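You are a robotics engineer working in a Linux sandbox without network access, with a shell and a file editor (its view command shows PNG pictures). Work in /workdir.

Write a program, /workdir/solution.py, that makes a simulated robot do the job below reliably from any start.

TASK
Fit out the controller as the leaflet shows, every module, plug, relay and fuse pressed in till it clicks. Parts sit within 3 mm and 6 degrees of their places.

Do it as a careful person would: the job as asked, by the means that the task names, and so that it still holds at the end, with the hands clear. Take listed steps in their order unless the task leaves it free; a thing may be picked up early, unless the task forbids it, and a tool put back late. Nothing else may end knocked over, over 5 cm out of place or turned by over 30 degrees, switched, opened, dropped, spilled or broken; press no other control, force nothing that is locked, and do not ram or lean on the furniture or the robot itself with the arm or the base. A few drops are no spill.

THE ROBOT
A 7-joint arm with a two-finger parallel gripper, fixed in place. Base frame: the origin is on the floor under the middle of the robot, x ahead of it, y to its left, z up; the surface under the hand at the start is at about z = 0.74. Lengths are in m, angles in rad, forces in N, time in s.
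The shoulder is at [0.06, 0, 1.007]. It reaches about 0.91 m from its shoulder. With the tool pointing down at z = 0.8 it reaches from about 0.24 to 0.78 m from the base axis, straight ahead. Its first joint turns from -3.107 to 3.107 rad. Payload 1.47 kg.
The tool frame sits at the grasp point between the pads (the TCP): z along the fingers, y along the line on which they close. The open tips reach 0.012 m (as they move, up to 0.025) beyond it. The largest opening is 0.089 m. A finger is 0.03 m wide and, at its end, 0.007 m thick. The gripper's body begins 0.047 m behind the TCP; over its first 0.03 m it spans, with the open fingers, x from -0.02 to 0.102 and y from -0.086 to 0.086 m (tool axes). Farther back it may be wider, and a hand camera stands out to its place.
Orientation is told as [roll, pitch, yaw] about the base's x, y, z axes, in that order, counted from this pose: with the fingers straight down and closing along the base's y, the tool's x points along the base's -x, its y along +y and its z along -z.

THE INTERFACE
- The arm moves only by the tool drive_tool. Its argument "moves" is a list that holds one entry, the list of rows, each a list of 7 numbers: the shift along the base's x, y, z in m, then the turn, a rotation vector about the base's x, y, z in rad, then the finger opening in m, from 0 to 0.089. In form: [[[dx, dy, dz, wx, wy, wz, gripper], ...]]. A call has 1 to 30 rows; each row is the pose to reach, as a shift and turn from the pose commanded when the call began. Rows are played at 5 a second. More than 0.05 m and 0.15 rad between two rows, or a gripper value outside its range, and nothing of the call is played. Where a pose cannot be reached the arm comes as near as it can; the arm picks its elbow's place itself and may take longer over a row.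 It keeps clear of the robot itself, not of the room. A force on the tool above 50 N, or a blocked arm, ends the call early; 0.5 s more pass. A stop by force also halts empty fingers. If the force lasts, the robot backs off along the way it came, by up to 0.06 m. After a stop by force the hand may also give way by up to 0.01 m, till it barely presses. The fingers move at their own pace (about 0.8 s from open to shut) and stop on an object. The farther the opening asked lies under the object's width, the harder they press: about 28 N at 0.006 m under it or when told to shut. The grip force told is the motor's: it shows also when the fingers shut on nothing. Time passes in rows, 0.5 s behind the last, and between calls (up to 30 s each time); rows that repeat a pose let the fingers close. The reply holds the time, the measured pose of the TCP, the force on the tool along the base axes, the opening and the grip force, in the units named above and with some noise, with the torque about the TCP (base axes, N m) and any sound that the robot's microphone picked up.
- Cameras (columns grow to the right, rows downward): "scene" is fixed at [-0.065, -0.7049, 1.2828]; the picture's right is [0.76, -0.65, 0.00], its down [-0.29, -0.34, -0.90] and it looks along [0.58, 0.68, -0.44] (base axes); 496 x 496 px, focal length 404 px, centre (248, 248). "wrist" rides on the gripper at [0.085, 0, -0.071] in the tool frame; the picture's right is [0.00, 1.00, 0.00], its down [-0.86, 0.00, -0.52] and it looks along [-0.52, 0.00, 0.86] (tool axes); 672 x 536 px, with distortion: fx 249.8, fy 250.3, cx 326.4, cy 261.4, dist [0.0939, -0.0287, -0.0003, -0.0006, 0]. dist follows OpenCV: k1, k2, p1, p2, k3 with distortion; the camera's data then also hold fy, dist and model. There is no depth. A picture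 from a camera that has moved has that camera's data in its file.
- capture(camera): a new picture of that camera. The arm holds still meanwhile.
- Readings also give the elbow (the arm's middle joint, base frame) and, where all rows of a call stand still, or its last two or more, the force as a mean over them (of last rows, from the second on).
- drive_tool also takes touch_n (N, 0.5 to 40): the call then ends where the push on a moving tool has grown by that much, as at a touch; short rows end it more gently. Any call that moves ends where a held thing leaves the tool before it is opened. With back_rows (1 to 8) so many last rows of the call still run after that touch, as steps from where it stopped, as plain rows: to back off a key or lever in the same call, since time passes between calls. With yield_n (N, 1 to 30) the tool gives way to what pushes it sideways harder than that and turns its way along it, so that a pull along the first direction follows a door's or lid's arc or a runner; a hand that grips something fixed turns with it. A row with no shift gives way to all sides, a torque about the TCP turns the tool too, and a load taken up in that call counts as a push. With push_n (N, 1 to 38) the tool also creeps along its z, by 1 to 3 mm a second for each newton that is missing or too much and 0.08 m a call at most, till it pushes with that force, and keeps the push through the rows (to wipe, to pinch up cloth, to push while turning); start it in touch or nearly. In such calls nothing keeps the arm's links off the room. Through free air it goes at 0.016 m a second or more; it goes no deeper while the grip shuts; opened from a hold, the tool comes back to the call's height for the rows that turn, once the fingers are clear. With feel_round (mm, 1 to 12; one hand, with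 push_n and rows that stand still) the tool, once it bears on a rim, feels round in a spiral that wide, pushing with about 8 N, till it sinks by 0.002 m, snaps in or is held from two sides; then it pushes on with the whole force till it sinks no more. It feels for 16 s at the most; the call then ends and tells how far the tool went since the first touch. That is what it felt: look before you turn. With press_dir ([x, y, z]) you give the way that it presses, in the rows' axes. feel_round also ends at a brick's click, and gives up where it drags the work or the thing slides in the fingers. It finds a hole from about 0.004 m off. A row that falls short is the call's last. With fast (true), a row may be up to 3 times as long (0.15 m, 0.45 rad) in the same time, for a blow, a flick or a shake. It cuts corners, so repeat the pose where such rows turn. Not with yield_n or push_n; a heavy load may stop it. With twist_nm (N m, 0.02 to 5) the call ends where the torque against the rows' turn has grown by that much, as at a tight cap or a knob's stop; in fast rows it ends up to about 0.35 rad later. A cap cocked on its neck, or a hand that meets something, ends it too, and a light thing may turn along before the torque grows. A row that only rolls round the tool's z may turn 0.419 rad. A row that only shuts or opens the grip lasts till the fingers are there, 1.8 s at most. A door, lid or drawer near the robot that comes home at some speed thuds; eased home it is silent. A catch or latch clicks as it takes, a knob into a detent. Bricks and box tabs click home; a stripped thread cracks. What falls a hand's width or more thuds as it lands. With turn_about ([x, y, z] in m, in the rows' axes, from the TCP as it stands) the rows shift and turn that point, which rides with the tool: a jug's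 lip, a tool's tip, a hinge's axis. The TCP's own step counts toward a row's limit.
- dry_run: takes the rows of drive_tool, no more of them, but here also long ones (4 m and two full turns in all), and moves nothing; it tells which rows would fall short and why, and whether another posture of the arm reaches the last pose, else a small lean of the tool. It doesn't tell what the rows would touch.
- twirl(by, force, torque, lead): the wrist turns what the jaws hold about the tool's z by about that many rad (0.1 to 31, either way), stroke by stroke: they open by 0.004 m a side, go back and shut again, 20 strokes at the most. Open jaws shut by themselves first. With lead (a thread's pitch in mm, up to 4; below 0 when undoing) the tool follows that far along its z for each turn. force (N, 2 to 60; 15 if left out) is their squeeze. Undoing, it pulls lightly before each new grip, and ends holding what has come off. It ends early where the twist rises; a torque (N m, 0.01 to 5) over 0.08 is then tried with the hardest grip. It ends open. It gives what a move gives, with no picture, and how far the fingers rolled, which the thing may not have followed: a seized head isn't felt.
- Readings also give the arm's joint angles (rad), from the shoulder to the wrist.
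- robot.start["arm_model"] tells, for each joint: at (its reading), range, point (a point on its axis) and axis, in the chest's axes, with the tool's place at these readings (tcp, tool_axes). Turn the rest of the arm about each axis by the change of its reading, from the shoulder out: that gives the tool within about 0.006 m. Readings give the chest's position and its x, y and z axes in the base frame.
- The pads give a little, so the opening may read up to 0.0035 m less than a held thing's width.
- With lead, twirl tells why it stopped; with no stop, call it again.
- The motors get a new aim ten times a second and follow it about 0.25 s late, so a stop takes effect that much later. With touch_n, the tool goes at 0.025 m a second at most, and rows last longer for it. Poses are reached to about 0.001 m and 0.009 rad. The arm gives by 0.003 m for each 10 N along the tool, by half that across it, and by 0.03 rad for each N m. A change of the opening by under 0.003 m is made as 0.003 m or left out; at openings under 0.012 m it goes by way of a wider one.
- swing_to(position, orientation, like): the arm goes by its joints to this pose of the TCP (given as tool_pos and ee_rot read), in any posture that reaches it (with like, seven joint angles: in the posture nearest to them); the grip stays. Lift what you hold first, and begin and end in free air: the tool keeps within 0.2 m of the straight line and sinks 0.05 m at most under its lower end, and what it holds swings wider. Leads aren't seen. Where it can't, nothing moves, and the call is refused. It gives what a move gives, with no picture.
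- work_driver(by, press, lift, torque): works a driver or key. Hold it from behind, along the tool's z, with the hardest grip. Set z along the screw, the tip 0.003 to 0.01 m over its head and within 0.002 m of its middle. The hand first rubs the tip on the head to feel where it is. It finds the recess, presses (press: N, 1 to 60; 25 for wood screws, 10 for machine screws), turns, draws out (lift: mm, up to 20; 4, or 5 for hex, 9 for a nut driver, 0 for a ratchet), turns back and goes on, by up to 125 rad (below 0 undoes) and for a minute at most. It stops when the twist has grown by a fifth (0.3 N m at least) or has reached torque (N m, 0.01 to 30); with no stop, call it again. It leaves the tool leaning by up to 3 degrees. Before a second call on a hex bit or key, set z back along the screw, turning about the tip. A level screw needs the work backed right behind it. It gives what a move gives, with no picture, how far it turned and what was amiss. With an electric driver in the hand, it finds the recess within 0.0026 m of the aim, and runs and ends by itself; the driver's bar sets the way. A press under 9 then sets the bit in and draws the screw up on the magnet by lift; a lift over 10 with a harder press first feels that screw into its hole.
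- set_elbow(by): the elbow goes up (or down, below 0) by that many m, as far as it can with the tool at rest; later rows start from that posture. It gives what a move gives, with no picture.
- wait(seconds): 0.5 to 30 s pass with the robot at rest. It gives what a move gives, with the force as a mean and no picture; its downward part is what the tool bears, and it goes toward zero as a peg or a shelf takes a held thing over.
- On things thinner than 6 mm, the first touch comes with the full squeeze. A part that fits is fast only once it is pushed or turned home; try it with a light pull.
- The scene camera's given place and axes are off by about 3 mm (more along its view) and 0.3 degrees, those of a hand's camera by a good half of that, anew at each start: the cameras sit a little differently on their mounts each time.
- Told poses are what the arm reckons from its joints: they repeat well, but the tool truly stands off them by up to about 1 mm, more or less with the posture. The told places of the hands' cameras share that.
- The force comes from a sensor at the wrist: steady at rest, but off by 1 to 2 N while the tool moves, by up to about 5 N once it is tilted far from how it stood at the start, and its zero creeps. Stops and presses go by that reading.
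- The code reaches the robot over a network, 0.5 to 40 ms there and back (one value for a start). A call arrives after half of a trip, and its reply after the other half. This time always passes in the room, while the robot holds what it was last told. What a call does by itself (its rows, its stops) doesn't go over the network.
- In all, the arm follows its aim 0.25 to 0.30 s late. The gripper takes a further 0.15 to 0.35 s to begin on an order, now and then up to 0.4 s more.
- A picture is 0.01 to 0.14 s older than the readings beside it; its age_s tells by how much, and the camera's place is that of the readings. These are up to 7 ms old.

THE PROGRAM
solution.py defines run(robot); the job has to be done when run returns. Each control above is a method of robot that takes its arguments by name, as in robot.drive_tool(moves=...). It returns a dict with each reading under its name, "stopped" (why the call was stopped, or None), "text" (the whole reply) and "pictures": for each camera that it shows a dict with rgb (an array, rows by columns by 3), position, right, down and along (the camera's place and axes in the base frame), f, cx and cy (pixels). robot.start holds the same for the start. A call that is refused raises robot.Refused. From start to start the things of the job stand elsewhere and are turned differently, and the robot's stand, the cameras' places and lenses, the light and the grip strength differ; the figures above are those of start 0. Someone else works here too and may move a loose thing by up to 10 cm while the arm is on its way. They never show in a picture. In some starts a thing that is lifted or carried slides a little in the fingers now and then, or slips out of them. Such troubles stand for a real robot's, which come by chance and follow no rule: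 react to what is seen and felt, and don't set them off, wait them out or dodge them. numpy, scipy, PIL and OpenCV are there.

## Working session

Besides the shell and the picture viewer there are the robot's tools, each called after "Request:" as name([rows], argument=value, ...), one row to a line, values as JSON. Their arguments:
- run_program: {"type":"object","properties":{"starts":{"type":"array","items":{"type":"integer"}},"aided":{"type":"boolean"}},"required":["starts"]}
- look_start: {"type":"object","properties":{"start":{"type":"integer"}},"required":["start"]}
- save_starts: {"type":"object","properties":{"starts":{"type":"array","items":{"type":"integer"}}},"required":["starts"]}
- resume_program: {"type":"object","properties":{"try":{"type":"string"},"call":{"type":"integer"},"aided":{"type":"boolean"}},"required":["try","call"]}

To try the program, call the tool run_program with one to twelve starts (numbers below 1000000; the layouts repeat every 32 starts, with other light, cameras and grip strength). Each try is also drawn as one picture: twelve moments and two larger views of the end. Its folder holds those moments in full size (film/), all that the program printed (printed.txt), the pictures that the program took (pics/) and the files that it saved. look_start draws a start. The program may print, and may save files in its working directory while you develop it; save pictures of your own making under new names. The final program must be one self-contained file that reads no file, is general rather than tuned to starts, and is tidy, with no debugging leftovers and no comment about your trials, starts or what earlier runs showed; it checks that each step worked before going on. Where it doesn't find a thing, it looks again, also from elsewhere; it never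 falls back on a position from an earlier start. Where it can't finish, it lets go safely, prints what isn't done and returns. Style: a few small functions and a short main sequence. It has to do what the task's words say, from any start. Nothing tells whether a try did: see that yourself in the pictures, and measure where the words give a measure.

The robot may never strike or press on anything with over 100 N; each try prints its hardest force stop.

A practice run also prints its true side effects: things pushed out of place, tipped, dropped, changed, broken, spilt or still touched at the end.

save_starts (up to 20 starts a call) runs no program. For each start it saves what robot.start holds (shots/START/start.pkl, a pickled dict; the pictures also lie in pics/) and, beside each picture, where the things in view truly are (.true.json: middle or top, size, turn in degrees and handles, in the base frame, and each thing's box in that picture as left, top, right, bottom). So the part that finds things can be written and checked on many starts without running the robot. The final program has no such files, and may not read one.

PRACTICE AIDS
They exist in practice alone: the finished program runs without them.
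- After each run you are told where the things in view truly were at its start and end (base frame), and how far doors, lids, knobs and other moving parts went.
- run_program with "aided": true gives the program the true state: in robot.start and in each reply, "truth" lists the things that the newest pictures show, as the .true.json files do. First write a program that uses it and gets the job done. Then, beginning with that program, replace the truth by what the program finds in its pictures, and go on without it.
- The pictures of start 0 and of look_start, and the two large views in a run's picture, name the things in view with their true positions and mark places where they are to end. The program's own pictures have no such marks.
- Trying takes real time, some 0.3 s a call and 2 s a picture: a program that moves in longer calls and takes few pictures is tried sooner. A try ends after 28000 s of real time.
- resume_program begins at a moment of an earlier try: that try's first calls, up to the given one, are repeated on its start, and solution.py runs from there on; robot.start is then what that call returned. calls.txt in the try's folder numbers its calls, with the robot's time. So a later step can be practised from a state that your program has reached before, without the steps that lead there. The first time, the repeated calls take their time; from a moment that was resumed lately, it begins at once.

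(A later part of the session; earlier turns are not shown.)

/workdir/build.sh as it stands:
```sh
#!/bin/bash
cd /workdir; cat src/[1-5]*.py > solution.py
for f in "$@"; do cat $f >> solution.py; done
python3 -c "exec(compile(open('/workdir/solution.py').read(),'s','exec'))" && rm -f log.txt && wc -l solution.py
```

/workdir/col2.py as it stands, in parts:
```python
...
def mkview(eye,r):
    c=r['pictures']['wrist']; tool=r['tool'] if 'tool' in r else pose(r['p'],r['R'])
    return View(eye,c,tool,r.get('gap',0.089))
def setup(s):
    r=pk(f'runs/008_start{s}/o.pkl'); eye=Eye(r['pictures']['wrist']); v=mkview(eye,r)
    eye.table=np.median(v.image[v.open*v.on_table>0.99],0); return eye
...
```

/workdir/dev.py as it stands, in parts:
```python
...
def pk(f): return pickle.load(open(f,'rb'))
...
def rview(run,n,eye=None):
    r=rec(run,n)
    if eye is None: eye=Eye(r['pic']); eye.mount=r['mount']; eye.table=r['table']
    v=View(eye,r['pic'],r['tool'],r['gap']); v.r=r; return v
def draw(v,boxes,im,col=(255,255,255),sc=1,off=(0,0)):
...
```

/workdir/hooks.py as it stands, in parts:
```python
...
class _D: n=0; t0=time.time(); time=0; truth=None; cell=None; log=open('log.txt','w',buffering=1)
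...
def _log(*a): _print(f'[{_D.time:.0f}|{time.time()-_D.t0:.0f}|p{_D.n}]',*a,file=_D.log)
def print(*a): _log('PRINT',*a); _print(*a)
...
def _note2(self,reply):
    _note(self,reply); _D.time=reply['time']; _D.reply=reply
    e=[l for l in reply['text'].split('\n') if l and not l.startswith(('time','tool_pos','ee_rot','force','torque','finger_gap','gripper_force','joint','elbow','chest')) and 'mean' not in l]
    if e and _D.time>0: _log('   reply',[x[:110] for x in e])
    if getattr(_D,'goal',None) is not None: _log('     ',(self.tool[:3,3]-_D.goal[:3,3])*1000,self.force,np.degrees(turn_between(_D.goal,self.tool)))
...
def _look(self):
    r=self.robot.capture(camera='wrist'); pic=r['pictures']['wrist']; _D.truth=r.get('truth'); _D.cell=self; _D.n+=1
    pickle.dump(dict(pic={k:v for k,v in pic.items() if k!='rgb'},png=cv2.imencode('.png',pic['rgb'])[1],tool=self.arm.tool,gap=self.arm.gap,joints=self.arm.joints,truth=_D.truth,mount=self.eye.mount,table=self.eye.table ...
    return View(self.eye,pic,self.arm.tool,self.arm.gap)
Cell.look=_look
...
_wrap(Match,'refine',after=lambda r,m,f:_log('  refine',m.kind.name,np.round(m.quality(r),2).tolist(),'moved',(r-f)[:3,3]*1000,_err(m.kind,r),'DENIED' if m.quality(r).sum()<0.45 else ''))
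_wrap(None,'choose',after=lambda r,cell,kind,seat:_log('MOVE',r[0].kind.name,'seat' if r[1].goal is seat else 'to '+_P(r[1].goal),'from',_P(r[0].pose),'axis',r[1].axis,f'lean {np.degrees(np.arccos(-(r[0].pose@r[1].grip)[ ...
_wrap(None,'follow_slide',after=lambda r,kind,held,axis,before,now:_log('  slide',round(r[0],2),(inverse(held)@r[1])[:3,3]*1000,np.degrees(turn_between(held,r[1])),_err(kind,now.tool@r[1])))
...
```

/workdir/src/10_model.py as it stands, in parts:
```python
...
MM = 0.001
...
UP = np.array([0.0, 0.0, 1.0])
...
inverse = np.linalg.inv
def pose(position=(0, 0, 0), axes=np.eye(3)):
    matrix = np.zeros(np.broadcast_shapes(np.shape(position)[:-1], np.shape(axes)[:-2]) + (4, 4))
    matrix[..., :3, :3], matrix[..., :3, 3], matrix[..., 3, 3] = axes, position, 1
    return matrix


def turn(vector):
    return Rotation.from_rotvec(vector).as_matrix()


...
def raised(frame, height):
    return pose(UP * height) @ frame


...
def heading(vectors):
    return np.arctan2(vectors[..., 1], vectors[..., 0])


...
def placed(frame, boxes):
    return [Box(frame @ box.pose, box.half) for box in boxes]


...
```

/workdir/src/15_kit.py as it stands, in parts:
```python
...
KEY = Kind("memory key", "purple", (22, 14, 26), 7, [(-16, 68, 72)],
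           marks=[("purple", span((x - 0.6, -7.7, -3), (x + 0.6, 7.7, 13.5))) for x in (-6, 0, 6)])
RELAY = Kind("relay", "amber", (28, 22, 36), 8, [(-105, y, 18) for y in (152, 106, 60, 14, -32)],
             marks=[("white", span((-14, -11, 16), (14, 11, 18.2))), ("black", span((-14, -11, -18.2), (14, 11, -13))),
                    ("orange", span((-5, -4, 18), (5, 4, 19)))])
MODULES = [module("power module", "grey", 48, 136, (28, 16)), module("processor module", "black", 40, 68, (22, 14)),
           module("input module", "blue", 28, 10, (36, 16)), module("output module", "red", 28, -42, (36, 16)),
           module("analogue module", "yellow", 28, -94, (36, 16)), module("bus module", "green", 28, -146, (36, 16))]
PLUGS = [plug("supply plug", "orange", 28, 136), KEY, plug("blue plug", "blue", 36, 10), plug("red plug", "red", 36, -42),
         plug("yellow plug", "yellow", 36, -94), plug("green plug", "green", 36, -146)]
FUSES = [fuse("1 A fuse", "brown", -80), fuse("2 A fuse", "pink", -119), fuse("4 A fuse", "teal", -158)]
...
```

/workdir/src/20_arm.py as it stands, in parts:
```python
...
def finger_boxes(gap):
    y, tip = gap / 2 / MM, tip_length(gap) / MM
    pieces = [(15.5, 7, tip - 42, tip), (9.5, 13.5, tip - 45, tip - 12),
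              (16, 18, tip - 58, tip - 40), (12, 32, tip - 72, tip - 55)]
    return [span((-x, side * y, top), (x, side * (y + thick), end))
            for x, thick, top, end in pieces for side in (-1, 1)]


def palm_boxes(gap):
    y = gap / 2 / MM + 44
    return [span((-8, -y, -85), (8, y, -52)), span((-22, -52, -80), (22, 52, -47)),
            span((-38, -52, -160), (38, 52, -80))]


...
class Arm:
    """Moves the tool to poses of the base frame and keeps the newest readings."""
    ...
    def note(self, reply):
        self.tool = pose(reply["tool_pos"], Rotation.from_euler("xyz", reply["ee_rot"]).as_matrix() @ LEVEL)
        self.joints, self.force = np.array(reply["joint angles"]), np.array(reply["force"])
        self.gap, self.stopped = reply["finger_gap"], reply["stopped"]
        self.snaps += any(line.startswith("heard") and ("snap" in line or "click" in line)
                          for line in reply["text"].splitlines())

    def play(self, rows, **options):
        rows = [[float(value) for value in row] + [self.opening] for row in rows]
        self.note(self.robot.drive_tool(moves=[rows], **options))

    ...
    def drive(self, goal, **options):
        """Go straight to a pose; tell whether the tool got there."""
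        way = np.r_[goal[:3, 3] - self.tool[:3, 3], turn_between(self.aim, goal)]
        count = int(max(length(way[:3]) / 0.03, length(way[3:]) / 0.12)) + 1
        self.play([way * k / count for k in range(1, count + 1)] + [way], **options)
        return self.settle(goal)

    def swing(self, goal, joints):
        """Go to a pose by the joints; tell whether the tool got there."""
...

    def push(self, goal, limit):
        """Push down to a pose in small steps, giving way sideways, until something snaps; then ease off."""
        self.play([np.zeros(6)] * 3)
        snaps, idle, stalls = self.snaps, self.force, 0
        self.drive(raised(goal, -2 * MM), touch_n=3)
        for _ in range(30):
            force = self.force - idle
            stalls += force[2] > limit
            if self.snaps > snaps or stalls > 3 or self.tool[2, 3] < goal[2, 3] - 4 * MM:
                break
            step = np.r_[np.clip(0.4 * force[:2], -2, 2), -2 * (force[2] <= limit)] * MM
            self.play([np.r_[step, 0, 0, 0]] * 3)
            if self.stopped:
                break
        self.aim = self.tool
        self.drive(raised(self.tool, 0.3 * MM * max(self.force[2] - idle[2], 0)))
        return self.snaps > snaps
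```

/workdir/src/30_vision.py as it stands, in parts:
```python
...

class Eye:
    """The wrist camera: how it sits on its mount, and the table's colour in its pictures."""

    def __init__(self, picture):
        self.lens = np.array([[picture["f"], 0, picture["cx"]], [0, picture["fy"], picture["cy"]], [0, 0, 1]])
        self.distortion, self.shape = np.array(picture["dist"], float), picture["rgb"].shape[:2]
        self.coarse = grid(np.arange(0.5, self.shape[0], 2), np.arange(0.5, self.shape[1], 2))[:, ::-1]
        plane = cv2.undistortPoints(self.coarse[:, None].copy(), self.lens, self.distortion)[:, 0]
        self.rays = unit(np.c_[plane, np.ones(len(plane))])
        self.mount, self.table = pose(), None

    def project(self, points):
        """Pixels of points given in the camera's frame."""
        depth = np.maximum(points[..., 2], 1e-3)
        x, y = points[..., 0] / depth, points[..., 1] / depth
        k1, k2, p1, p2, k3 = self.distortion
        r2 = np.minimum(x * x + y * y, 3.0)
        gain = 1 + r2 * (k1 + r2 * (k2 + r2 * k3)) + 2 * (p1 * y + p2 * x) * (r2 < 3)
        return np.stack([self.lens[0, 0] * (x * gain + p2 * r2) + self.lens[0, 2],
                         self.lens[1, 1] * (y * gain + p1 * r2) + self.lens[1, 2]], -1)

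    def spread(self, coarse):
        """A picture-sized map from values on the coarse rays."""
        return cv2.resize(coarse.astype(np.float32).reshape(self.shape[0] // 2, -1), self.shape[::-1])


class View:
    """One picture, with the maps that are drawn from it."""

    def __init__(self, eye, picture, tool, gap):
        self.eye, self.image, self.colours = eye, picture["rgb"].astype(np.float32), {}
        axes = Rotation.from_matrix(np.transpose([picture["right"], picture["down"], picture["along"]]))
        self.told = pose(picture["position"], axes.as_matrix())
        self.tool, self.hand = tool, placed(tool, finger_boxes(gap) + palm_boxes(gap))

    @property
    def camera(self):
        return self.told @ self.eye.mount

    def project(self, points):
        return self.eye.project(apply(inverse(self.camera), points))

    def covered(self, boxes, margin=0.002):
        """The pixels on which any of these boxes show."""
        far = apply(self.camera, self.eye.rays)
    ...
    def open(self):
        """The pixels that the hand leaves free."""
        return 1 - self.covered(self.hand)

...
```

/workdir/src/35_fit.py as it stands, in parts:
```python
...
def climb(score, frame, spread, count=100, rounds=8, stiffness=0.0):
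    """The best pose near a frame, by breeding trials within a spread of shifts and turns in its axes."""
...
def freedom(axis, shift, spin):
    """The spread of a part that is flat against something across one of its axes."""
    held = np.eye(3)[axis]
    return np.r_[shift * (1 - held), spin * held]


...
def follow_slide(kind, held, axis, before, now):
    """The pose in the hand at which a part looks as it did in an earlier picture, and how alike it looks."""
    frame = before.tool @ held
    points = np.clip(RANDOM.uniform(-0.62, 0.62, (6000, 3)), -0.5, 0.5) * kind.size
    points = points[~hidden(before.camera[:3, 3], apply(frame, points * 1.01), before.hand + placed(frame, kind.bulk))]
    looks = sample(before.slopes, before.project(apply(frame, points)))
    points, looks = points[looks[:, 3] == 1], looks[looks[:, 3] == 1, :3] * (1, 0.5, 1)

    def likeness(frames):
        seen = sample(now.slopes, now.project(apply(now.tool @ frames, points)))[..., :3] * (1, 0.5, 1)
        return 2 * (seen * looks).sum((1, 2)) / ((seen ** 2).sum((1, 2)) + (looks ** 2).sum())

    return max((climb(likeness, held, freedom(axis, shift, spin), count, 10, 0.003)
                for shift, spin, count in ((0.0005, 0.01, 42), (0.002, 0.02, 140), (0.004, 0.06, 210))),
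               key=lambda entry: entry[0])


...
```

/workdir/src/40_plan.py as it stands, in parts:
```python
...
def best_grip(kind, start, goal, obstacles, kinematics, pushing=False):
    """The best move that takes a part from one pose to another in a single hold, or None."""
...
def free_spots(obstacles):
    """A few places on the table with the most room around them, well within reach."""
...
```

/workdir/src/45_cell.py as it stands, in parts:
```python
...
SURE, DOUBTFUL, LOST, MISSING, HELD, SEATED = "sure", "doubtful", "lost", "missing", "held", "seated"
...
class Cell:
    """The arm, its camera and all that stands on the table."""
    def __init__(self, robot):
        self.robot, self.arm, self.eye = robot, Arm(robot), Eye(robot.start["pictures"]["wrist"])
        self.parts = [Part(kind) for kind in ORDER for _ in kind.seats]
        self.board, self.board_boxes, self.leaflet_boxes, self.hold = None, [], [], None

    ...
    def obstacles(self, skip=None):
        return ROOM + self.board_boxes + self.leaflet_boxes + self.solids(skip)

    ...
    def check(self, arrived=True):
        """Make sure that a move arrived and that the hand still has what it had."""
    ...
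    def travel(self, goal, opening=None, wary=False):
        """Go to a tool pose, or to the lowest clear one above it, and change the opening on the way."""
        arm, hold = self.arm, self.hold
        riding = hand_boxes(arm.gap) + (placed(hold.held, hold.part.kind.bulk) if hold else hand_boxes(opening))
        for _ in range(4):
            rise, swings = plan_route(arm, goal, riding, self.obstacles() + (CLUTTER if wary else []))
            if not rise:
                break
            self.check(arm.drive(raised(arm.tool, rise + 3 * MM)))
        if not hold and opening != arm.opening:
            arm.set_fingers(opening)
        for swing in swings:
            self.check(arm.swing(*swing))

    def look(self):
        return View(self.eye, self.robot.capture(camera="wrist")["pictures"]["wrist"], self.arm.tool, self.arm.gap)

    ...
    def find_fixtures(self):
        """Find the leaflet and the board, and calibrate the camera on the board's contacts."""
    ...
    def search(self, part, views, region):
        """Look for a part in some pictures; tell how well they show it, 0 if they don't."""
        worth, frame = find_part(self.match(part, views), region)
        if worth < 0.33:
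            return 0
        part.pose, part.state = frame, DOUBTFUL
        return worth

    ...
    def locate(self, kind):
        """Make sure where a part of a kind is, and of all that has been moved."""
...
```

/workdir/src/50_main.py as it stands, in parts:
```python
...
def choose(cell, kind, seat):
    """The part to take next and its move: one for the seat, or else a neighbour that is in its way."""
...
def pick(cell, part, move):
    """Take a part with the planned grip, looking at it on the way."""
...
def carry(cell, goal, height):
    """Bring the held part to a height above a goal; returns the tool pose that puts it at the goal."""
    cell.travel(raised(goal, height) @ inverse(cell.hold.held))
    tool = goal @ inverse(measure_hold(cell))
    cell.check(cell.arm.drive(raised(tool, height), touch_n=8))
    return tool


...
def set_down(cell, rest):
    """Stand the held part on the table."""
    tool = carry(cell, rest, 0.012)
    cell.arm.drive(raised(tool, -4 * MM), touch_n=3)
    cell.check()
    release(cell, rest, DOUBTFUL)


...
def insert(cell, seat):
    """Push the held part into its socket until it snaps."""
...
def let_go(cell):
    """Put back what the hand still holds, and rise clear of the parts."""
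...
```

```bash
cd /workdir && python3 - <<'E'
s=open('src/30_vision.py').read()
s=s.replace('''class Eye:
    """The wrist camera: how it sits on its mount, and the table's colour in its pictures."""

    def __init__(self, picture):
''','''def told_pose(picture):
    axes = Rotation.from_matrix(np.transpose([picture["right"], picture["down"], picture["along"]]))
    return pose(picture["position"], axes.as_matrix())


class Eye:
    """The wrist camera: how it sits on its mount, and the table's colour in its pictures."""

    def __init__(self, picture, tool):
''').replace('''        self.mount, self.table = pose(), None
''','''        self.to_tool, self.mount, self.table = inverse(told_pose(picture)) @ tool, pose(), None
''')
a=s.index('    def __init__(self, eye, picture, tool, gap)'); b=s.index('    @property\n    def camera')
s=s[:a]+'''    def __init__(self, eye, picture, gap):
        self.eye, self.image, self.colours = eye, picture["rgb"].astype(np.float32), {}
        self.told = told_pose(picture)
        self.tool = self.told @ eye.to_tool
        self.hand = placed(self.tool, finger_boxes(gap) + palm_boxes(gap))

'''+s[b:]
open('src/30_vision.py','w').write(s)

s=open('src/20_arm.py').read()
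a=s.index('    def push(')
s=s[:a]+'''    def rest(self):
        self.note(self.robot.wait(seconds=0.5))

    def push(self, goal, limit):
        """Push down to a pose in small steps, giving way sideways, until something snaps; then ease off."""
        self.rest()
        snaps, idle, stalls = self.snaps, self.force, 0
        self.drive(raised(goal, -2 * MM), touch_n=3)
        commanded = self.tool[:3, 3]
        for _ in range(30):
            force = self.force - idle
            stalls += force[2] > limit
            if self.snaps > snaps or stalls > 2 or self.tool[2, 3] < goal[2, 3] - 4 * MM:
                break
            step = np.r_[np.clip(0.4 * force[:2], -2, 2), -2 * (force[2] <= limit)] * MM
            self.play([np.r_[step, 0, 0, 0]] * 3)
            commanded = self.tool[:3, 3] if self.stopped else commanded + step
            if self.stopped:
                break
        self.play([np.r_[self.tool[:3, 3] - commanded, 0, 0, 0] * share for share in (0.5, 1, 1)])
        self.aim = self.tool
        return self.snaps > snaps


'''
open('src/20_arm.py','w').write(s)

s=open('src/35_fit.py').read()
s=s.replace("climb(likeness, held, freedom(axis, shift, spin), count, 10, 0.003)","climb(likeness, held, freedom(axis, shift, spin) + np.eye(6)[axis] * 0.15 * MM, count, 10, 0.003)")
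open('src/35_fit.py','w').write(s)

s=open('src/45_cell.py').read()
s=s.replace('''        self.robot, self.arm, self.eye = robot, Arm(robot), Eye(robot.start["pictures"]["wrist"])
''','''        self.robot, self.arm = robot, Arm(robot)
        self.eye = Eye(robot.start["pictures"]["wrist"], self.arm.tool)
''').replace('''["wrist"], self.arm.tool, self.arm.gap)''','''["wrist"], self.arm.gap)''').replace('''            self.check(arm.swing(*swing))
''','''            self.check(arm.swing(*swing))
        arm.rest()
''').replace('''        part.pose, part.state = frame, DOUBTFUL
        return worth''','''        if not part.kind.keyed and frame[:3, 0] @ self.board[:3, 0] < 0:
            frame = frame @ pose(axes=turn(UP * np.pi))
        part.pose, part.state = frame, DOUBTFUL
        return worth''')
open('src/45_cell.py','w').write(s)
s=open('hooks.py').read()
s=s.replace("View(self.eye,pic,self.arm.tool,self.arm.gap)","View(self.eye,pic,self.arm.gap)").replace("mount=self.eye.mount,","mount=self.eye.mount,to_tool=self.eye.to_tool,").replace("np.arccos(-(r[0].pose@r[1].grip)[2,2])","np.arccos(min(1,-(r[0].pose@r[1].grip)[2,2]))")
s=s.replace("if e and _D.time>0:","e=[x for x in e if 'as much as was asked' not in x]\n    if e and _D.time>0:")
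open('hooks.py','w').write(s)
s=open('dev.py').read()
s=s.replace("eye=Eye(r['pic']); eye.mount=r['mount']; eye.table=r['table']","eye=Eye(r['pic'],r['tool']); eye.mount=r['mount']; eye.table=r['table']; eye.to_tool=r.get('to_tool',eye.to_tool)").replace("View(eye,r['pic'],r['tool'],r['gap'])","View(eye,r['pic'],r['gap'])")
open('dev.py','w').write(s)
s=open('col2.py').read()
s=s.replace("return View(eye,c,tool,","return View(eye,c,").replace("eye=Eye(r['pictures']['wrist']);","eye=Eye(r['pictures']['wrist'],pose(r['p'],r['R']));")
open('col2.py','w').write(s)
E
cat > exp4.py <<'E'

def _probe(cell,seat,offsets):
    arm,kind=cell.arm,cell.hold.part.kind
    tool=carry(cell,seat,kind.depth+0.004)
    for dx,dy in offsets:
        T=pose((dx*MM,dy*MM,0))@tool
        arm.drive(raised(T,kind.depth+0.003)); arm.drive(raised(T,kind.depth+0.003)); idle=arm.force
        arm.drive(raised(T,0.001),touch_n=2); a=(arm.tool-tool)[:3,3]*1000
        arm.play([np.r_[0,0,-0.003,0,0,0]]*4)
        _log('PROBE',kind.name,dx,dy,'touch',a,'then',(arm.tool-tool)[:3,3]*1000,arm.force-idle)
        arm.aim=arm.tool; arm.drive(raised(arm.tool,0.012))
def run(robot):
    cell=Cell(robot); cell.find_fixtures()
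    OFF=[(0,0),(1.5,0),(-1.5,0),(2.5,0),(-2.5,0),(3.5,0),(-3.5,0),(0,1.5),(0,-1.5),(0,2.5),(0,-2.5),(0,4)]
    for kind,k,probe,rev in [(MODULES[2],0,1,0),(MODULES[1],0,0,0),(PLUGS[2],0,1,1),(KEY,0,0,1),(RELAY,1,1,1),(FUSES[1],0,1,1)]:
        seat=cell.board@kind.seats[k]
        try:
            if rev:
                part=cell.locate(kind)[0]
                for p in cell.parts:
                    if p.kind is kind and p is not part: p.state=SEATED
                rseat=seat@pose(axes=turn(UP*np.pi))
                _log('REVERSED',kind.name)
                for sp in free_spots(cell.obstacles()):
                    goal=pose((sp[0],sp[1],part.pose[2,3]),turn(UP*(np.pi*0.62*(1 if heading(part.pose[:3,0])>0 else -1))))
                    move=best_grip(kind,part.pose,goal,cell.obstacles(part),cell.arm.kinematics)
                    if move: break
                pick(cell,part,move); set_down(cell,goal); part.state=SURE; part.pose=part.pose@pose(axes=turn(UP*np.pi))
            part,move=choose(cell,kind,seat); pick(cell,part,move)
            if probe: _probe(cell,seat,OFF)
            insert(cell,seat)
        except Trouble as t:
            print(kind.name,t); let_go(cell)
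E
python3 -c "
from dev import *
print(pk('runs/008_start1/o.pkl').keys())"; ./build.sh hooks.py exp4.py
```

```text
dict_keys(['stopped', 'text', 'taken', 'truth', 'pictures', 'p', 'R', 'last'])
1394 solution.py
```

Request:
run_program(starts=[1], aided=true)

```text
start 1: the program ran to its end; ended at 620 s after 520 calls; force stops 0; side effects: none; picture: runs/013_start1/film.png
truly, at the start (base frame, m): grey power module middle [0.786, 0.333, 0.771], turned -66.0 degrees; orange supply plug middle [0.516, -0.227, 0.753], turned -77.0 degrees; black processor module middle [0.727, -0.252, 0.771], turned -115.0 degrees; purple memory key middle [0.473, 0.427, 0.753], turned -109.0 degrees; blue input module middle [0.659, 0.352, 0.771], turned -80.0 degrees; blue terminal plug middle [0.565, 0.309, 0.753], turned -84.0 degrees; red output module middle [0.788, -0.349, 0.771], turned -75.0 degrees; red terminal plug middle [0.463, -0.27, 0.753], turned -102.0 degrees; yellow analogue module middle [0.678, -0.379, 0.771], turned -107.0 degrees; yellow terminal plug middle [0.589, -0.335, 0.753], turned -114.0 degrees; green bus module middle [0.66, 0.215, 0.771], turned -76.0 degrees; green terminal plug middle [0.574, 0.232, 0.753], turned -59.0 degrees; plug-in relay middle [0.413, 0.32, 0.758], turned -84.0 degrees; plug-in relay middle [0.394, -0.168, 0.758], turned -114.0 degrees; plug-in relay middle [0.405, 0.258, 0.758], turned -86.0 degrees; plug-in relay middle [0.366, -0.239, 0.758], turned -54.0 degrees
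truly, at the end (base frame, m): grey power module middle [0.786, 0.333, 0.771], turned -66.0 degrees; orange supply plug middle [0.516, -0.227, 0.753], turned -77.0 degrees; black processor module middle [0.646, 0.048, 0.787], turned -90.0 degrees; purple memory key middle [0.628, 0.048, 0.825], turned 90.0 degrees; blue input module middle [0.646, -0.01, 0.788], turned -90.0 degrees; blue terminal plug middle [0.517, 0.292, 0.753], turned -84.0 degrees; red output module middle [0.788, -0.349, 0.771], turned -75.0 degrees; red terminal plug middle [0.463, -0.27, 0.753], turned -102.0 degrees; yellow analogue module middle [0.678, -0.379, 0.771], turned -107.0 degrees; yellow terminal plug middle [0.589, -0.335, 0.753], turned -114.0 degrees; green bus module middle [0.66, 0.215, 0.771], turned -76.0 degrees; green terminal plug middle [0.574, 0.232, 0.753], turned -59.0 degrees; plug-in relay middle [0.539, 0.086, 0.776], turned 90.0 degrees; plug-in relay middle [0.394, -0.168, 0.758], turned -114.0 degrees; plug-in relay middle [0.405, 0.258, 0.758], turned -86.0 degrees; plug-in relay middle [0.366, -0.239, 0.758], turned -54.0 degrees
blue plug it slipped out of the fingers
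```

```bash
cd /workdir && grep -v '\]       \[' runs/013_start1/log.txt | grep -E "PROBE|push|misfit|slide|reply|REV|calib|leaflet|PRINT|PRESS|swing" | cut -d']' -f2- | cut -c1-130
```

```text
 leaflet 0.8 [781.  18. 740.] yaw-3 up[0.0, 0.0, 1.0]
 calibrated [644.2 -20.1 740.1] yaw0 up[0.0, 0.0, 1.0] [1.7 1.8 2.4]
   slide 0.81 [ 0.1 -0.1  0.1] [-0.  -0.1  0. ]  ERR[ 0.8 -0.6  0.3] dyaw0 tilt0
 PROBE input module 0 0 touch [-0.1  0.3  8.2] then [0.3 0.2 7.6] [-0.7  0.   3.7]
 PROBE input module 1.5 0 touch [1.3 0.5 8.1] then [1.3 0.5 8. ] [-2.5  0.2  4.4]
 PROBE input module -1.5 0 touch [-0.9  0.1  7.7] then [-0.7  0.1  7.4] [-1.2  0.   3.6]
 PROBE input module 2.5 0 touch [ 3.2 -0.1  9.7] then [ 3.7 -0.1  9.6] [-1.  0.  4.]
 PROBE input module -2.5 0 touch [-1.9 -0.3  9.1] then [-1.1  0.   7.8] [0.  0.1 3.8]
 PROBE input module 3.5 0 touch [4.2 0.1 9.5] then [4.4 0.  9.2] [1.5 0.2 3.6]
 PROBE input module -3.5 0 touch [-2.9  0.1 10.1] then [-1.7  0.2  8.6] [3.2 0.5 2.5]
 PROBE input module 0 1.5 touch [0.  0.2 7.7] then [0.4 0.2 7.4] [-1.1  0.   4.1]
 PROBE input module 0 -1.5 touch [-0.2  0.   8. ] then [ 0.1 -0.1  7.7] [-1.2  2.8  3.1]
 PROBE input module 0 2.5 touch [1.  2.  8.7] then [1.4 1.9 8.6] [-1.4 -1.   5.6]
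 PROBE input module 0 -2.5 touch [-0.7 -2.   9.6] then [ 0.  -0.2  7.9] [0.  2.6 2.7]
 PROBE input module 0 4 touch [ 0.2  3.3 10. ] then [ 1.3  3.1 10.1] [0.6 0.  5.2]
   slide 0.8 [ 0.  -0.1  0. ] [-0.  -0.1  0. ]  ERR[ 0.9 -1.  -0.3] dyaw-0 tilt0
    reply ['heard: snap']
   push -> True
   misfit 1.0 0.4  ERR[-0.3 -0.1 -0.4] dyaw0 tilt0
   slide 0.76 [-0.  0. -0.] [-0. -0. -0.]  ERR[ 2.4 -0.2 -0.2] dyaw-0 tilt0
    reply ['heard: snap']
   push -> True
   misfit 0.5 0.7  ERR[ 0.7 -0.1 -0.4] dyaw0 tilt0
 REVERSED blue plug
    reply ['stopped in row 3: the held thing left the tool; the commanded pose is now the measured one']
 PRINT blue plug it slipped out of the fingers
 REVERSED memory key
   slide 0.82 [-1.  -0.  -0.3] [ 0.  -1.8 -0. ]  ERR[ 0.6  0.4 -1.4] dyaw-0 tilt0
   slide 0.76 [ 1.4 -0.   1.4] [-0.  -4.3  0. ]  ERR[ 2.1 -0.4  0.2] dyaw-180 tilt0
    reply ['heard: snap']
   push -> True
   misfit 2.8 0.4  ERR[ 1.2 -0.1 -0.9] dyaw-180 tilt4
   PRESS memory key
   push -> False
   misfit 0.9 0.9  ERR[ 0.2 -0.1  0.1] dyaw-180 tilt0
 REVERSED relay
   slide 0.72 [ 0.2 -0.   0.3] [ 0.  -0.3 -0. ]  ERR[0.3 1.9 1.3] dyaw-1 tilt0
   slide 0.73 [0.8 0.  0.4] [ 0.   0.7 -0. ]  ERR[ 1.  -0.6  0.6] dyaw-179 tilt0
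 PROBE relay 0 0 touch [-0.   0.4  8.8] then [0.2 0.3 7.8] [-3.3  0.5  4.7]
 PROBE relay 1.5 0 touch [0.1 0.5 7.3] then [0.4 0.5 7.1] [-5.7 -0.9  7.9]
 PROBE relay -1.5 0 touch [-0.1  0.3  8. ] then [0.1 0.3 6.9] [-2.  -0.2  4.6]
 PROBE relay 2.5 0 touch [ 2.1 -0.   8. ] then [2.  0.1 8. ] [-3.7 -0.7  6.5]
 PROBE relay -2.5 0 touch [-2.  -0.5  7.8] then [-0.2  0.2  7.3] [2.4 0.4 3.7]
 PROBE relay 3.5 0 touch [4.  0.1 8.7] then [4.4 0.2 8.6] [-2.  -0.6  6.3]
 PROBE relay -3.5 0 touch [-3.3 -0.   8.6] then [-3.   0.1  8.5] [-1.9 -0.7  6.4]
 PROBE relay 0 1.5 touch [-0.2  0.4  8.5] then [-0.   0.3  7. ] [-1.7 -0.7  4.2]
 PROBE relay 0 -1.5 touch [0.2 0.4 7.7] then [0.4 0.4 7.5] [-4.7  0.9  6.2]
 PROBE relay 0 2.5 touch [0.1 0.5 7.7] then [0.3 0.5 7.2] [-4.  -1.9  6.2]
 PROBE relay 0 -2.5 touch [-0.2  0.3  7.2] then [-0.   0.3  6.8] [-4.3  1.   6.8]
 PROBE relay 0 4 touch [0.3 4.1 8.6] then [0.7 4.2 8.7] [-2.2 -0.7  6. ]
   slide 0.71 [ 0.9 -0.   0.6] [ 0.   0.5 -0. ]  ERR[ 1.7 -0.8  0.2] dyaw-180 tilt0
    reply ['heard: snap']
   push -> True
   misfit 0.4 2.6  ERR[ 0.2 -0.1  0.1] dyaw-180 tilt0
    swing True [-0.28, 0.0, 0.28, -0.0, -0.01, 0.01, 0.01] (np.float64(0.0006338915741120418), np.float64(0.004208947941413486))
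 REVERSED 2 A fuse
   slide 0.77 [-1.1  0.  -0.8] [ 0.  -0.3  0. ] 
   slide 0.86 [-0.1 -0.  -0.1] [-0.  -0.1 -0. ] 
 PROBE 2 A fuse 0 0 touch [-1.1  0.4  7.6] then [-0.8  0.2  7.2] [-4.4  1.5  6.1]
 PROBE 2 A fuse 1.5 0 touch [1.3 0.3 7.1] then [1.3 0.3 7.1] [-3.4  0.7  6.2]
 PROBE 2 A fuse -1.5 0 touch [-1.2  0.1  7.5] then [-1.2  0.2  5.9] [-1.5  0.5  3. ]
 PROBE 2 A fuse 2.5 0 touch [ 3.3 -0.3  7.4] then [ 4.2 -0.5  7.4] [-2.   0.5  6. ]
 PROBE 2 A fuse -2.5 0 touch [-1.4  0.5  7.4] then [-1.5  0.3  5.6] [-0.5  0.7  2.8]
 PROBE 2 A fuse 3.5 0 touch [ 3.9 -0.7  7.5] then [ 4.4 -0.9  7.5] [-2.3  0.5  5.9]
 PROBE 2 A fuse -3.5 0 touch [-1.5  0.3  6.5] then [-1.5  0.2  5.4] [-1.4  0.5  4.4]
 PROBE 2 A fuse 0 1.5 touch [-1.3  0.3  6.1] then [-1.1  0.2  5.9] [-5.6  0.9  6.8]
 PROBE 2 A fuse 0 -1.5 touch [ 0.7 -1.8  6.8] then [ 1.  -1.8  6.6] [-2.9  1.4  5.9]
 PROBE 2 A fuse 0 2.5 touch [-1.   0.6  5.6] then [-0.8  0.6  5.3] [-3.7 -0.9  5.8]
 PROBE 2 A fuse 0 -2.5 touch [ 0.7 -2.1  6.6] then [ 1.1 -1.9  6.4] [-2.3  1.2  5.7]
 PROBE 2 A fuse 0 4 touch [0.8 3.8 7.1] then [1.2 3.6 7. ] [-2.1  0.5  5.9]
   slide 0.83 [-2.1 -0.  -1. ] [-0.  -0.8 -0. ] 
   push -> False
   slide 0.82 [-0.6 -0.   1. ] [0.  3.3 0. ] 
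   misfit 2.2 0.8 
   PRESS 2 A fuse
    reply ['heard: snap']
   push -> True
   misfit 0.6 1.0 
```

```bash
cd /workdir && ls && wc -l src/*.py && cat build.sh && cat src/10_model.py src/15_kit.py
```

```text
__pycache__
ba.py
build.sh
cam4.npy
col.py
col2.py
dev.py
dims.py
dims2.py
dims3.py
dims4.py
exp1.py
exp2.py
exp3.py
exp4.py
hooks.py
lib0.py
lib1.py
old
pics
runs
shots
solution.py
src
start0
t1.py
tcal.py
tfind.py
thue.py
tleaf.py
tplan.py
tslide.py
ttrack.py
v
viz.py
zoom.py
zoom2.py
  146 src/10_model.py
   76 src/15_kit.py
  169 src/20_arm.py
  151 src/30_vision.py
  291 src/35_fit.py
  143 src/40_plan.py
  159 src/45_cell.py
  157 src/50_main.py
 1292 total
#!/bin/bash
cd /workdir; cat src/[1-5]*.py > solution.py
for f in "$@"; do cat $f >> solution.py; done
python3 -c "exec(compile(open('/workdir/solution.py').read(),'s','exec'))" && rm -f log.txt && wc -l solution.py
"""Fit out the controller: modules, supply plug and key, terminal plugs, relays and fuses.

The wrist camera finds the board, the leaflet and the loose parts. Each part is then picked,
measured in the hand and pushed home until it snaps. A part that has been moved or has slipped
is looked for again, and is set down in a better way first if it cannot go in as it lies.
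"""
import itertools
from collections import namedtuple
from functools import cached_property

import cv2
import numpy as np
from scipy import ndimage
from scipy.optimize import least_squares
from scipy.spatial.transform import Rotation

MM = 0.001
TABLE = 0.74
UP = np.array([0.0, 0.0, 1.0])
RANDOM = np.random.default_rng(0)


class Trouble(Exception):
    """A step did not work out as planned."""


# ---------------------------------------------------------------- geometry
# A pose is a 4 x 4 matrix. Most of these functions also take stacks of poses.

Box = namedtuple("Box", "pose half")
inverse = np.linalg.inv


def pose(position=(0, 0, 0), axes=np.eye(3)):
    matrix = np.zeros(np.broadcast_shapes(np.shape(position)[:-1], np.shape(axes)[:-2]) + (4, 4))
    matrix[..., :3, :3], matrix[..., :3, 3], matrix[..., 3, 3] = axes, position, 1
    return matrix


def turn(vector):
    return Rotation.from_rotvec(vector).as_matrix()


def turn_between(start, end):
    return Rotation.from_matrix(end[..., :3, :3] @ start[:3, :3].T).as_rotvec()


def apart(first, second):
    """The distance and the angle between two poses."""
    return length(first[:3, 3] - second[:3, 3]), length(turn_between(first, second))


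def apply(frame, points):
    return np.swapaxes(frame[..., :3, :3] @ np.swapaxes(points, -1, -2) + frame[..., :3, 3:], -1, -2)


def raised(frame, height):
    return pose(UP * height) @ frame


def length(vectors):
    return np.sqrt(np.einsum("...i,...i", vectors, vectors))


def unit(vectors):
    return vectors / (length(vectors)[..., None] + 1e-12)


def heading(vectors):
    return np.arctan2(vectors[..., 1], vectors[..., 0])


def wrapped(angle):
    return (angle + np.pi) % (2 * np.pi) - np.pi


def grid(*ticks):
    return np.stack(np.meshgrid(*ticks, indexing="ij"), -1).reshape(-1, len(ticks))


def span(low, high):
    """The box between two corners given in mm."""
    low, high = np.array(low) * MM, np.array(high) * MM
    return Box(pose((low + high) / 2), np.abs(high - low) / 2)


def collar(x, y, long, wide, foot, top):
    """The four walls of a socket for a part of that length and width, all in mm."""
    a, b, wall = long / 2 + 0.4, wide / 2 + 0.4, 2.9
    return [box for s in (-1, 1) for box in (
        span((x + s * a, y - b - wall, foot), (x + s * (a + wall), y + b + wall, top)),
        span((x - a - wall, y + s * b, foot), (x + a + wall, y + s * (b + wall), top)))]


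def placed(frame, boxes):
    return [Box(frame @ box.pose, box.half) for box in boxes]


def outside(points, box):
    """How far points lie outside a box."""
    local = (points - box.pose[:3, 3]) @ box.pose[:3, :3]
    return length(np.maximum(np.abs(local) - box.half, 0))


def separation(poses, halves, box):
    """The widest gap between each of some boxes and another, over the separating axes."""
    local = inverse(box.pose) @ poses
    own = np.swapaxes(local[:, :3, :3], 1, 2)
    other = np.broadcast_to(np.eye(3), own.shape)
    crossed = np.cross(own[:, :, None], other[:, None]).reshape(-1, 9, 3)
    axes = np.concatenate([own, other, unit(crossed)], 1)
    extent = np.abs(axes) @ box.half + (np.abs(axes @ local[:, :3, :3]) * halves[:, None]).sum(-1)
    return (np.abs(axes @ local[:, :3, 3:])[..., 0] - extent).max(1)


def clearance(frames, riding, fixed, limit=0.02):
    """For each frame, how far the boxes that ride on it stay from the fixed ones, up to a limit."""
    poses = frames[:, None] @ np.array([box.pose for box in riding])
    halves = np.array([box.half for box in riding])
    centres, radii = poses[..., :3, 3], length(halves)
    middle = centres.mean((0, 1))
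    extent = (length(centres - middle) + radii).max()
    least = np.full(len(frames), limit)
    for box in fixed:
        if outside(middle, box) < extent + limit:
            at, which = np.nonzero((outside(centres, box) - radii < least[:, None]) & (least[:, None] > 0))
            if len(at):
                np.minimum.at(least, at, separation(poses[at, which], halves[which], box))
    return least


def hidden(eye, points, boxes):
    """Which points have a box between them and the eye."""
    blocked = np.zeros(len(points), bool)
    centres = np.array([box.pose[:3, 3] for box in boxes]).reshape(-1, 3) - eye
    cones = length(centres) ** 2 - np.array([box.half @ box.half for box in boxes])
    within = centres @ unit(points - eye).T > np.where(cones > 0, np.sqrt(np.abs(cones)), -np.inf)[:, None]
    for k in np.flatnonzero(within.any(1)):
        axes, half, near = boxes[k].pose[:3, :3].T, boxes[k].half[:, None], np.flatnonzero(within[k])
        origin, way = -axes @ centres[k, :, None], axes @ (points[near] - eye).T + 1e-12
        a, b = (-half - origin) / way, (half - origin) / way
        enter, leave = np.minimum(a, b).max(0), np.maximum(a, b).min(0)
        blocked[near[(enter < leave) & (enter < 1) & (leave > 0)]] = True
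    return blocked


# ---------------------------------------------------------------- the kit and the leaflet's steps
# A part's frame is at its middle, x towards the board's rear and z up. The board's frame is on the
# table under the middle of the module row. Measures are given in mm; a seat is where a foot goes.

class Kind:
    """One sort of part: its body, what stands out from it and the marks on its faces."""

    def __init__(self, name, colour, size, depth, seats, extras=(), marks=()):
        self.name, self.colour, self.size, self.depth = name, colour, np.array(size) * MM, depth * MM
        self.seats = [pose(np.array(seat) * MM + UP * self.size[2] / 2) for seat in seats]
        self.body, self.extras, self.marks = Box(pose(), self.size / 2), list(extras), list(marks)
        self.bulk = [self.body] + self.extras
        self.keyed = bool(extras)

    @cached_property
    def grips(self):
        return [grip_table(self, axis) for axis in range(3)]

    @cached_property
    def skin(self):
        return skin_points(self)

    @cached_property
    def outline(self):
        return edge_points(self)


def module(name, colour, width, y, socket):
    side = width / 2
    walls = collar(-16, 0, *socket, 28, 35)
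    marks = [("white", span((13, 2.5 - side, 28), (27, side - 2.5, 28.5))),
             (None, span((-40.5, 2.5 - side, 3), (-40, side - 2.5, 17))),
             (colour, span((-19.3 - socket[0] / 2, -3.3 - socket[1] / 2, 28),
                            (-12.7 + socket[0] / 2, 3.3 + socket[1] / 2, 35)))]
    marks += [(colour, span((x - 1, -side - 0.1, 3), (x + 1, side + 0.1, 19))) for x in range(-28, 29, 7)]
    return Kind(name, colour, (80, width, 56), 10, [(0, y, 16)], walls + [span((40, -4, -28), (43, 4, -4))], marks)


def plug(name, colour, long, y):
    poles = np.linspace(4 - long / 2, long / 2 - 4, round(long / 7)) * 0.92
    marks = [(colour, span((x - 2, -2, 13), (x + 2, 2, 13.2))) for x in poles]
    marks += [(colour, span((x - 2, -8.1, 2), (x + 2, 8.1, 7))) for x in poles]
    return Kind(name, colour, (long, 16, 26), 7, [(-16, y, 72)], marks=marks)


def fuse(name, colour, y):
    return Kind(name, colour, (28, 14, 28), 8, [(-105, y, 18)], marks=[("print", span((-8, -4, 14), (8, 4, 14.2)))])


KEY = Kind("memory key", "purple", (22, 14, 26), 7, [(-16, 68, 72)],
           marks=[("purple", span((x - 0.6, -7.7, -3), (x + 0.6, 7.7, 13.5))) for x in (-6, 0, 6)])
RELAY = Kind("relay", "amber", (28, 22, 36), 8, [(-105, y, 18) for y in (152, 106, 60, 14, -32)],
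             marks=[("white", span((-14, -11, 16), (14, 11, 18.2))), ("black", span((-14, -11, -18.2), (14, 11, -13))),
                    ("orange", span((-5, -4, 18), (5, 4, 19)))])
MODULES = [module("power module", "grey", 48, 136, (28, 16)), module("processor module", "black", 40, 68, (22, 14)),
           module("input module", "blue", 28, 10, (36, 16)), module("output module", "red", 28, -42, (36, 16)),
           module("analogue module", "yellow", 28, -94, (36, 16)), module("bus module", "green", 28, -146, (36, 16))]
PLUGS = [plug("supply plug", "orange", 28, 136), KEY, plug("blue plug", "blue", 36, 10), plug("red plug", "red", 36, -42),
         plug("yellow plug", "yellow", 36, -94), plug("green plug", "green", 36, -146)]
FUSES = [fuse("1 A fuse", "brown", -80), fuse("2 A fuse", "pink", -119), fuse("4 A fuse", "teal", -158)]
ORDER = MODULES + PLUGS + [RELAY] + FUSES

SOCKETS = [(seat[:3, 3] / MM - UP * kind.size[2] / MM / 2, kind.size / MM)
           for kind in MODULES + [RELAY] + FUSES for seat in kind.seats]
BOARD = [span((-140, -183, 0), (58, 183, 3)), span((-62, -170, 0), (46, 170, 16))]
BOARD += [wall for (x, y, _), size in SOCKETS for wall in collar(x, y, *size[:2], 3, 26)]
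CONTACTS = [(foot + np.outer(np.arange(count) * 4 - 2 * count + 1, (1, 0, 0))) * MM
            for foot, size in SOCKETS for count in [13 if size[0] > 50 else 4]]
LEAN = pose(axes=turn((0, np.pi / 6, 0)))
LEAFLET = placed(LEAN, [span((-4, -214, 0), (10, 214, 300))])
LEAFLET += [span((foot * 0.58 + 35, -210, foot), (160, 210, foot + 60)) for foot in (0, 60, 120)]
ROOM = [span((200, -900, 600), (1200, 900, TABLE / MM)), span((200, 620, 700), (1200, 900, 1500)),
        span((1050, -900, 700), (1200, 900, 1500))]
CLUTTER = [span((200, -900, 600), (1200, 900, TABLE / MM + 75))]
```

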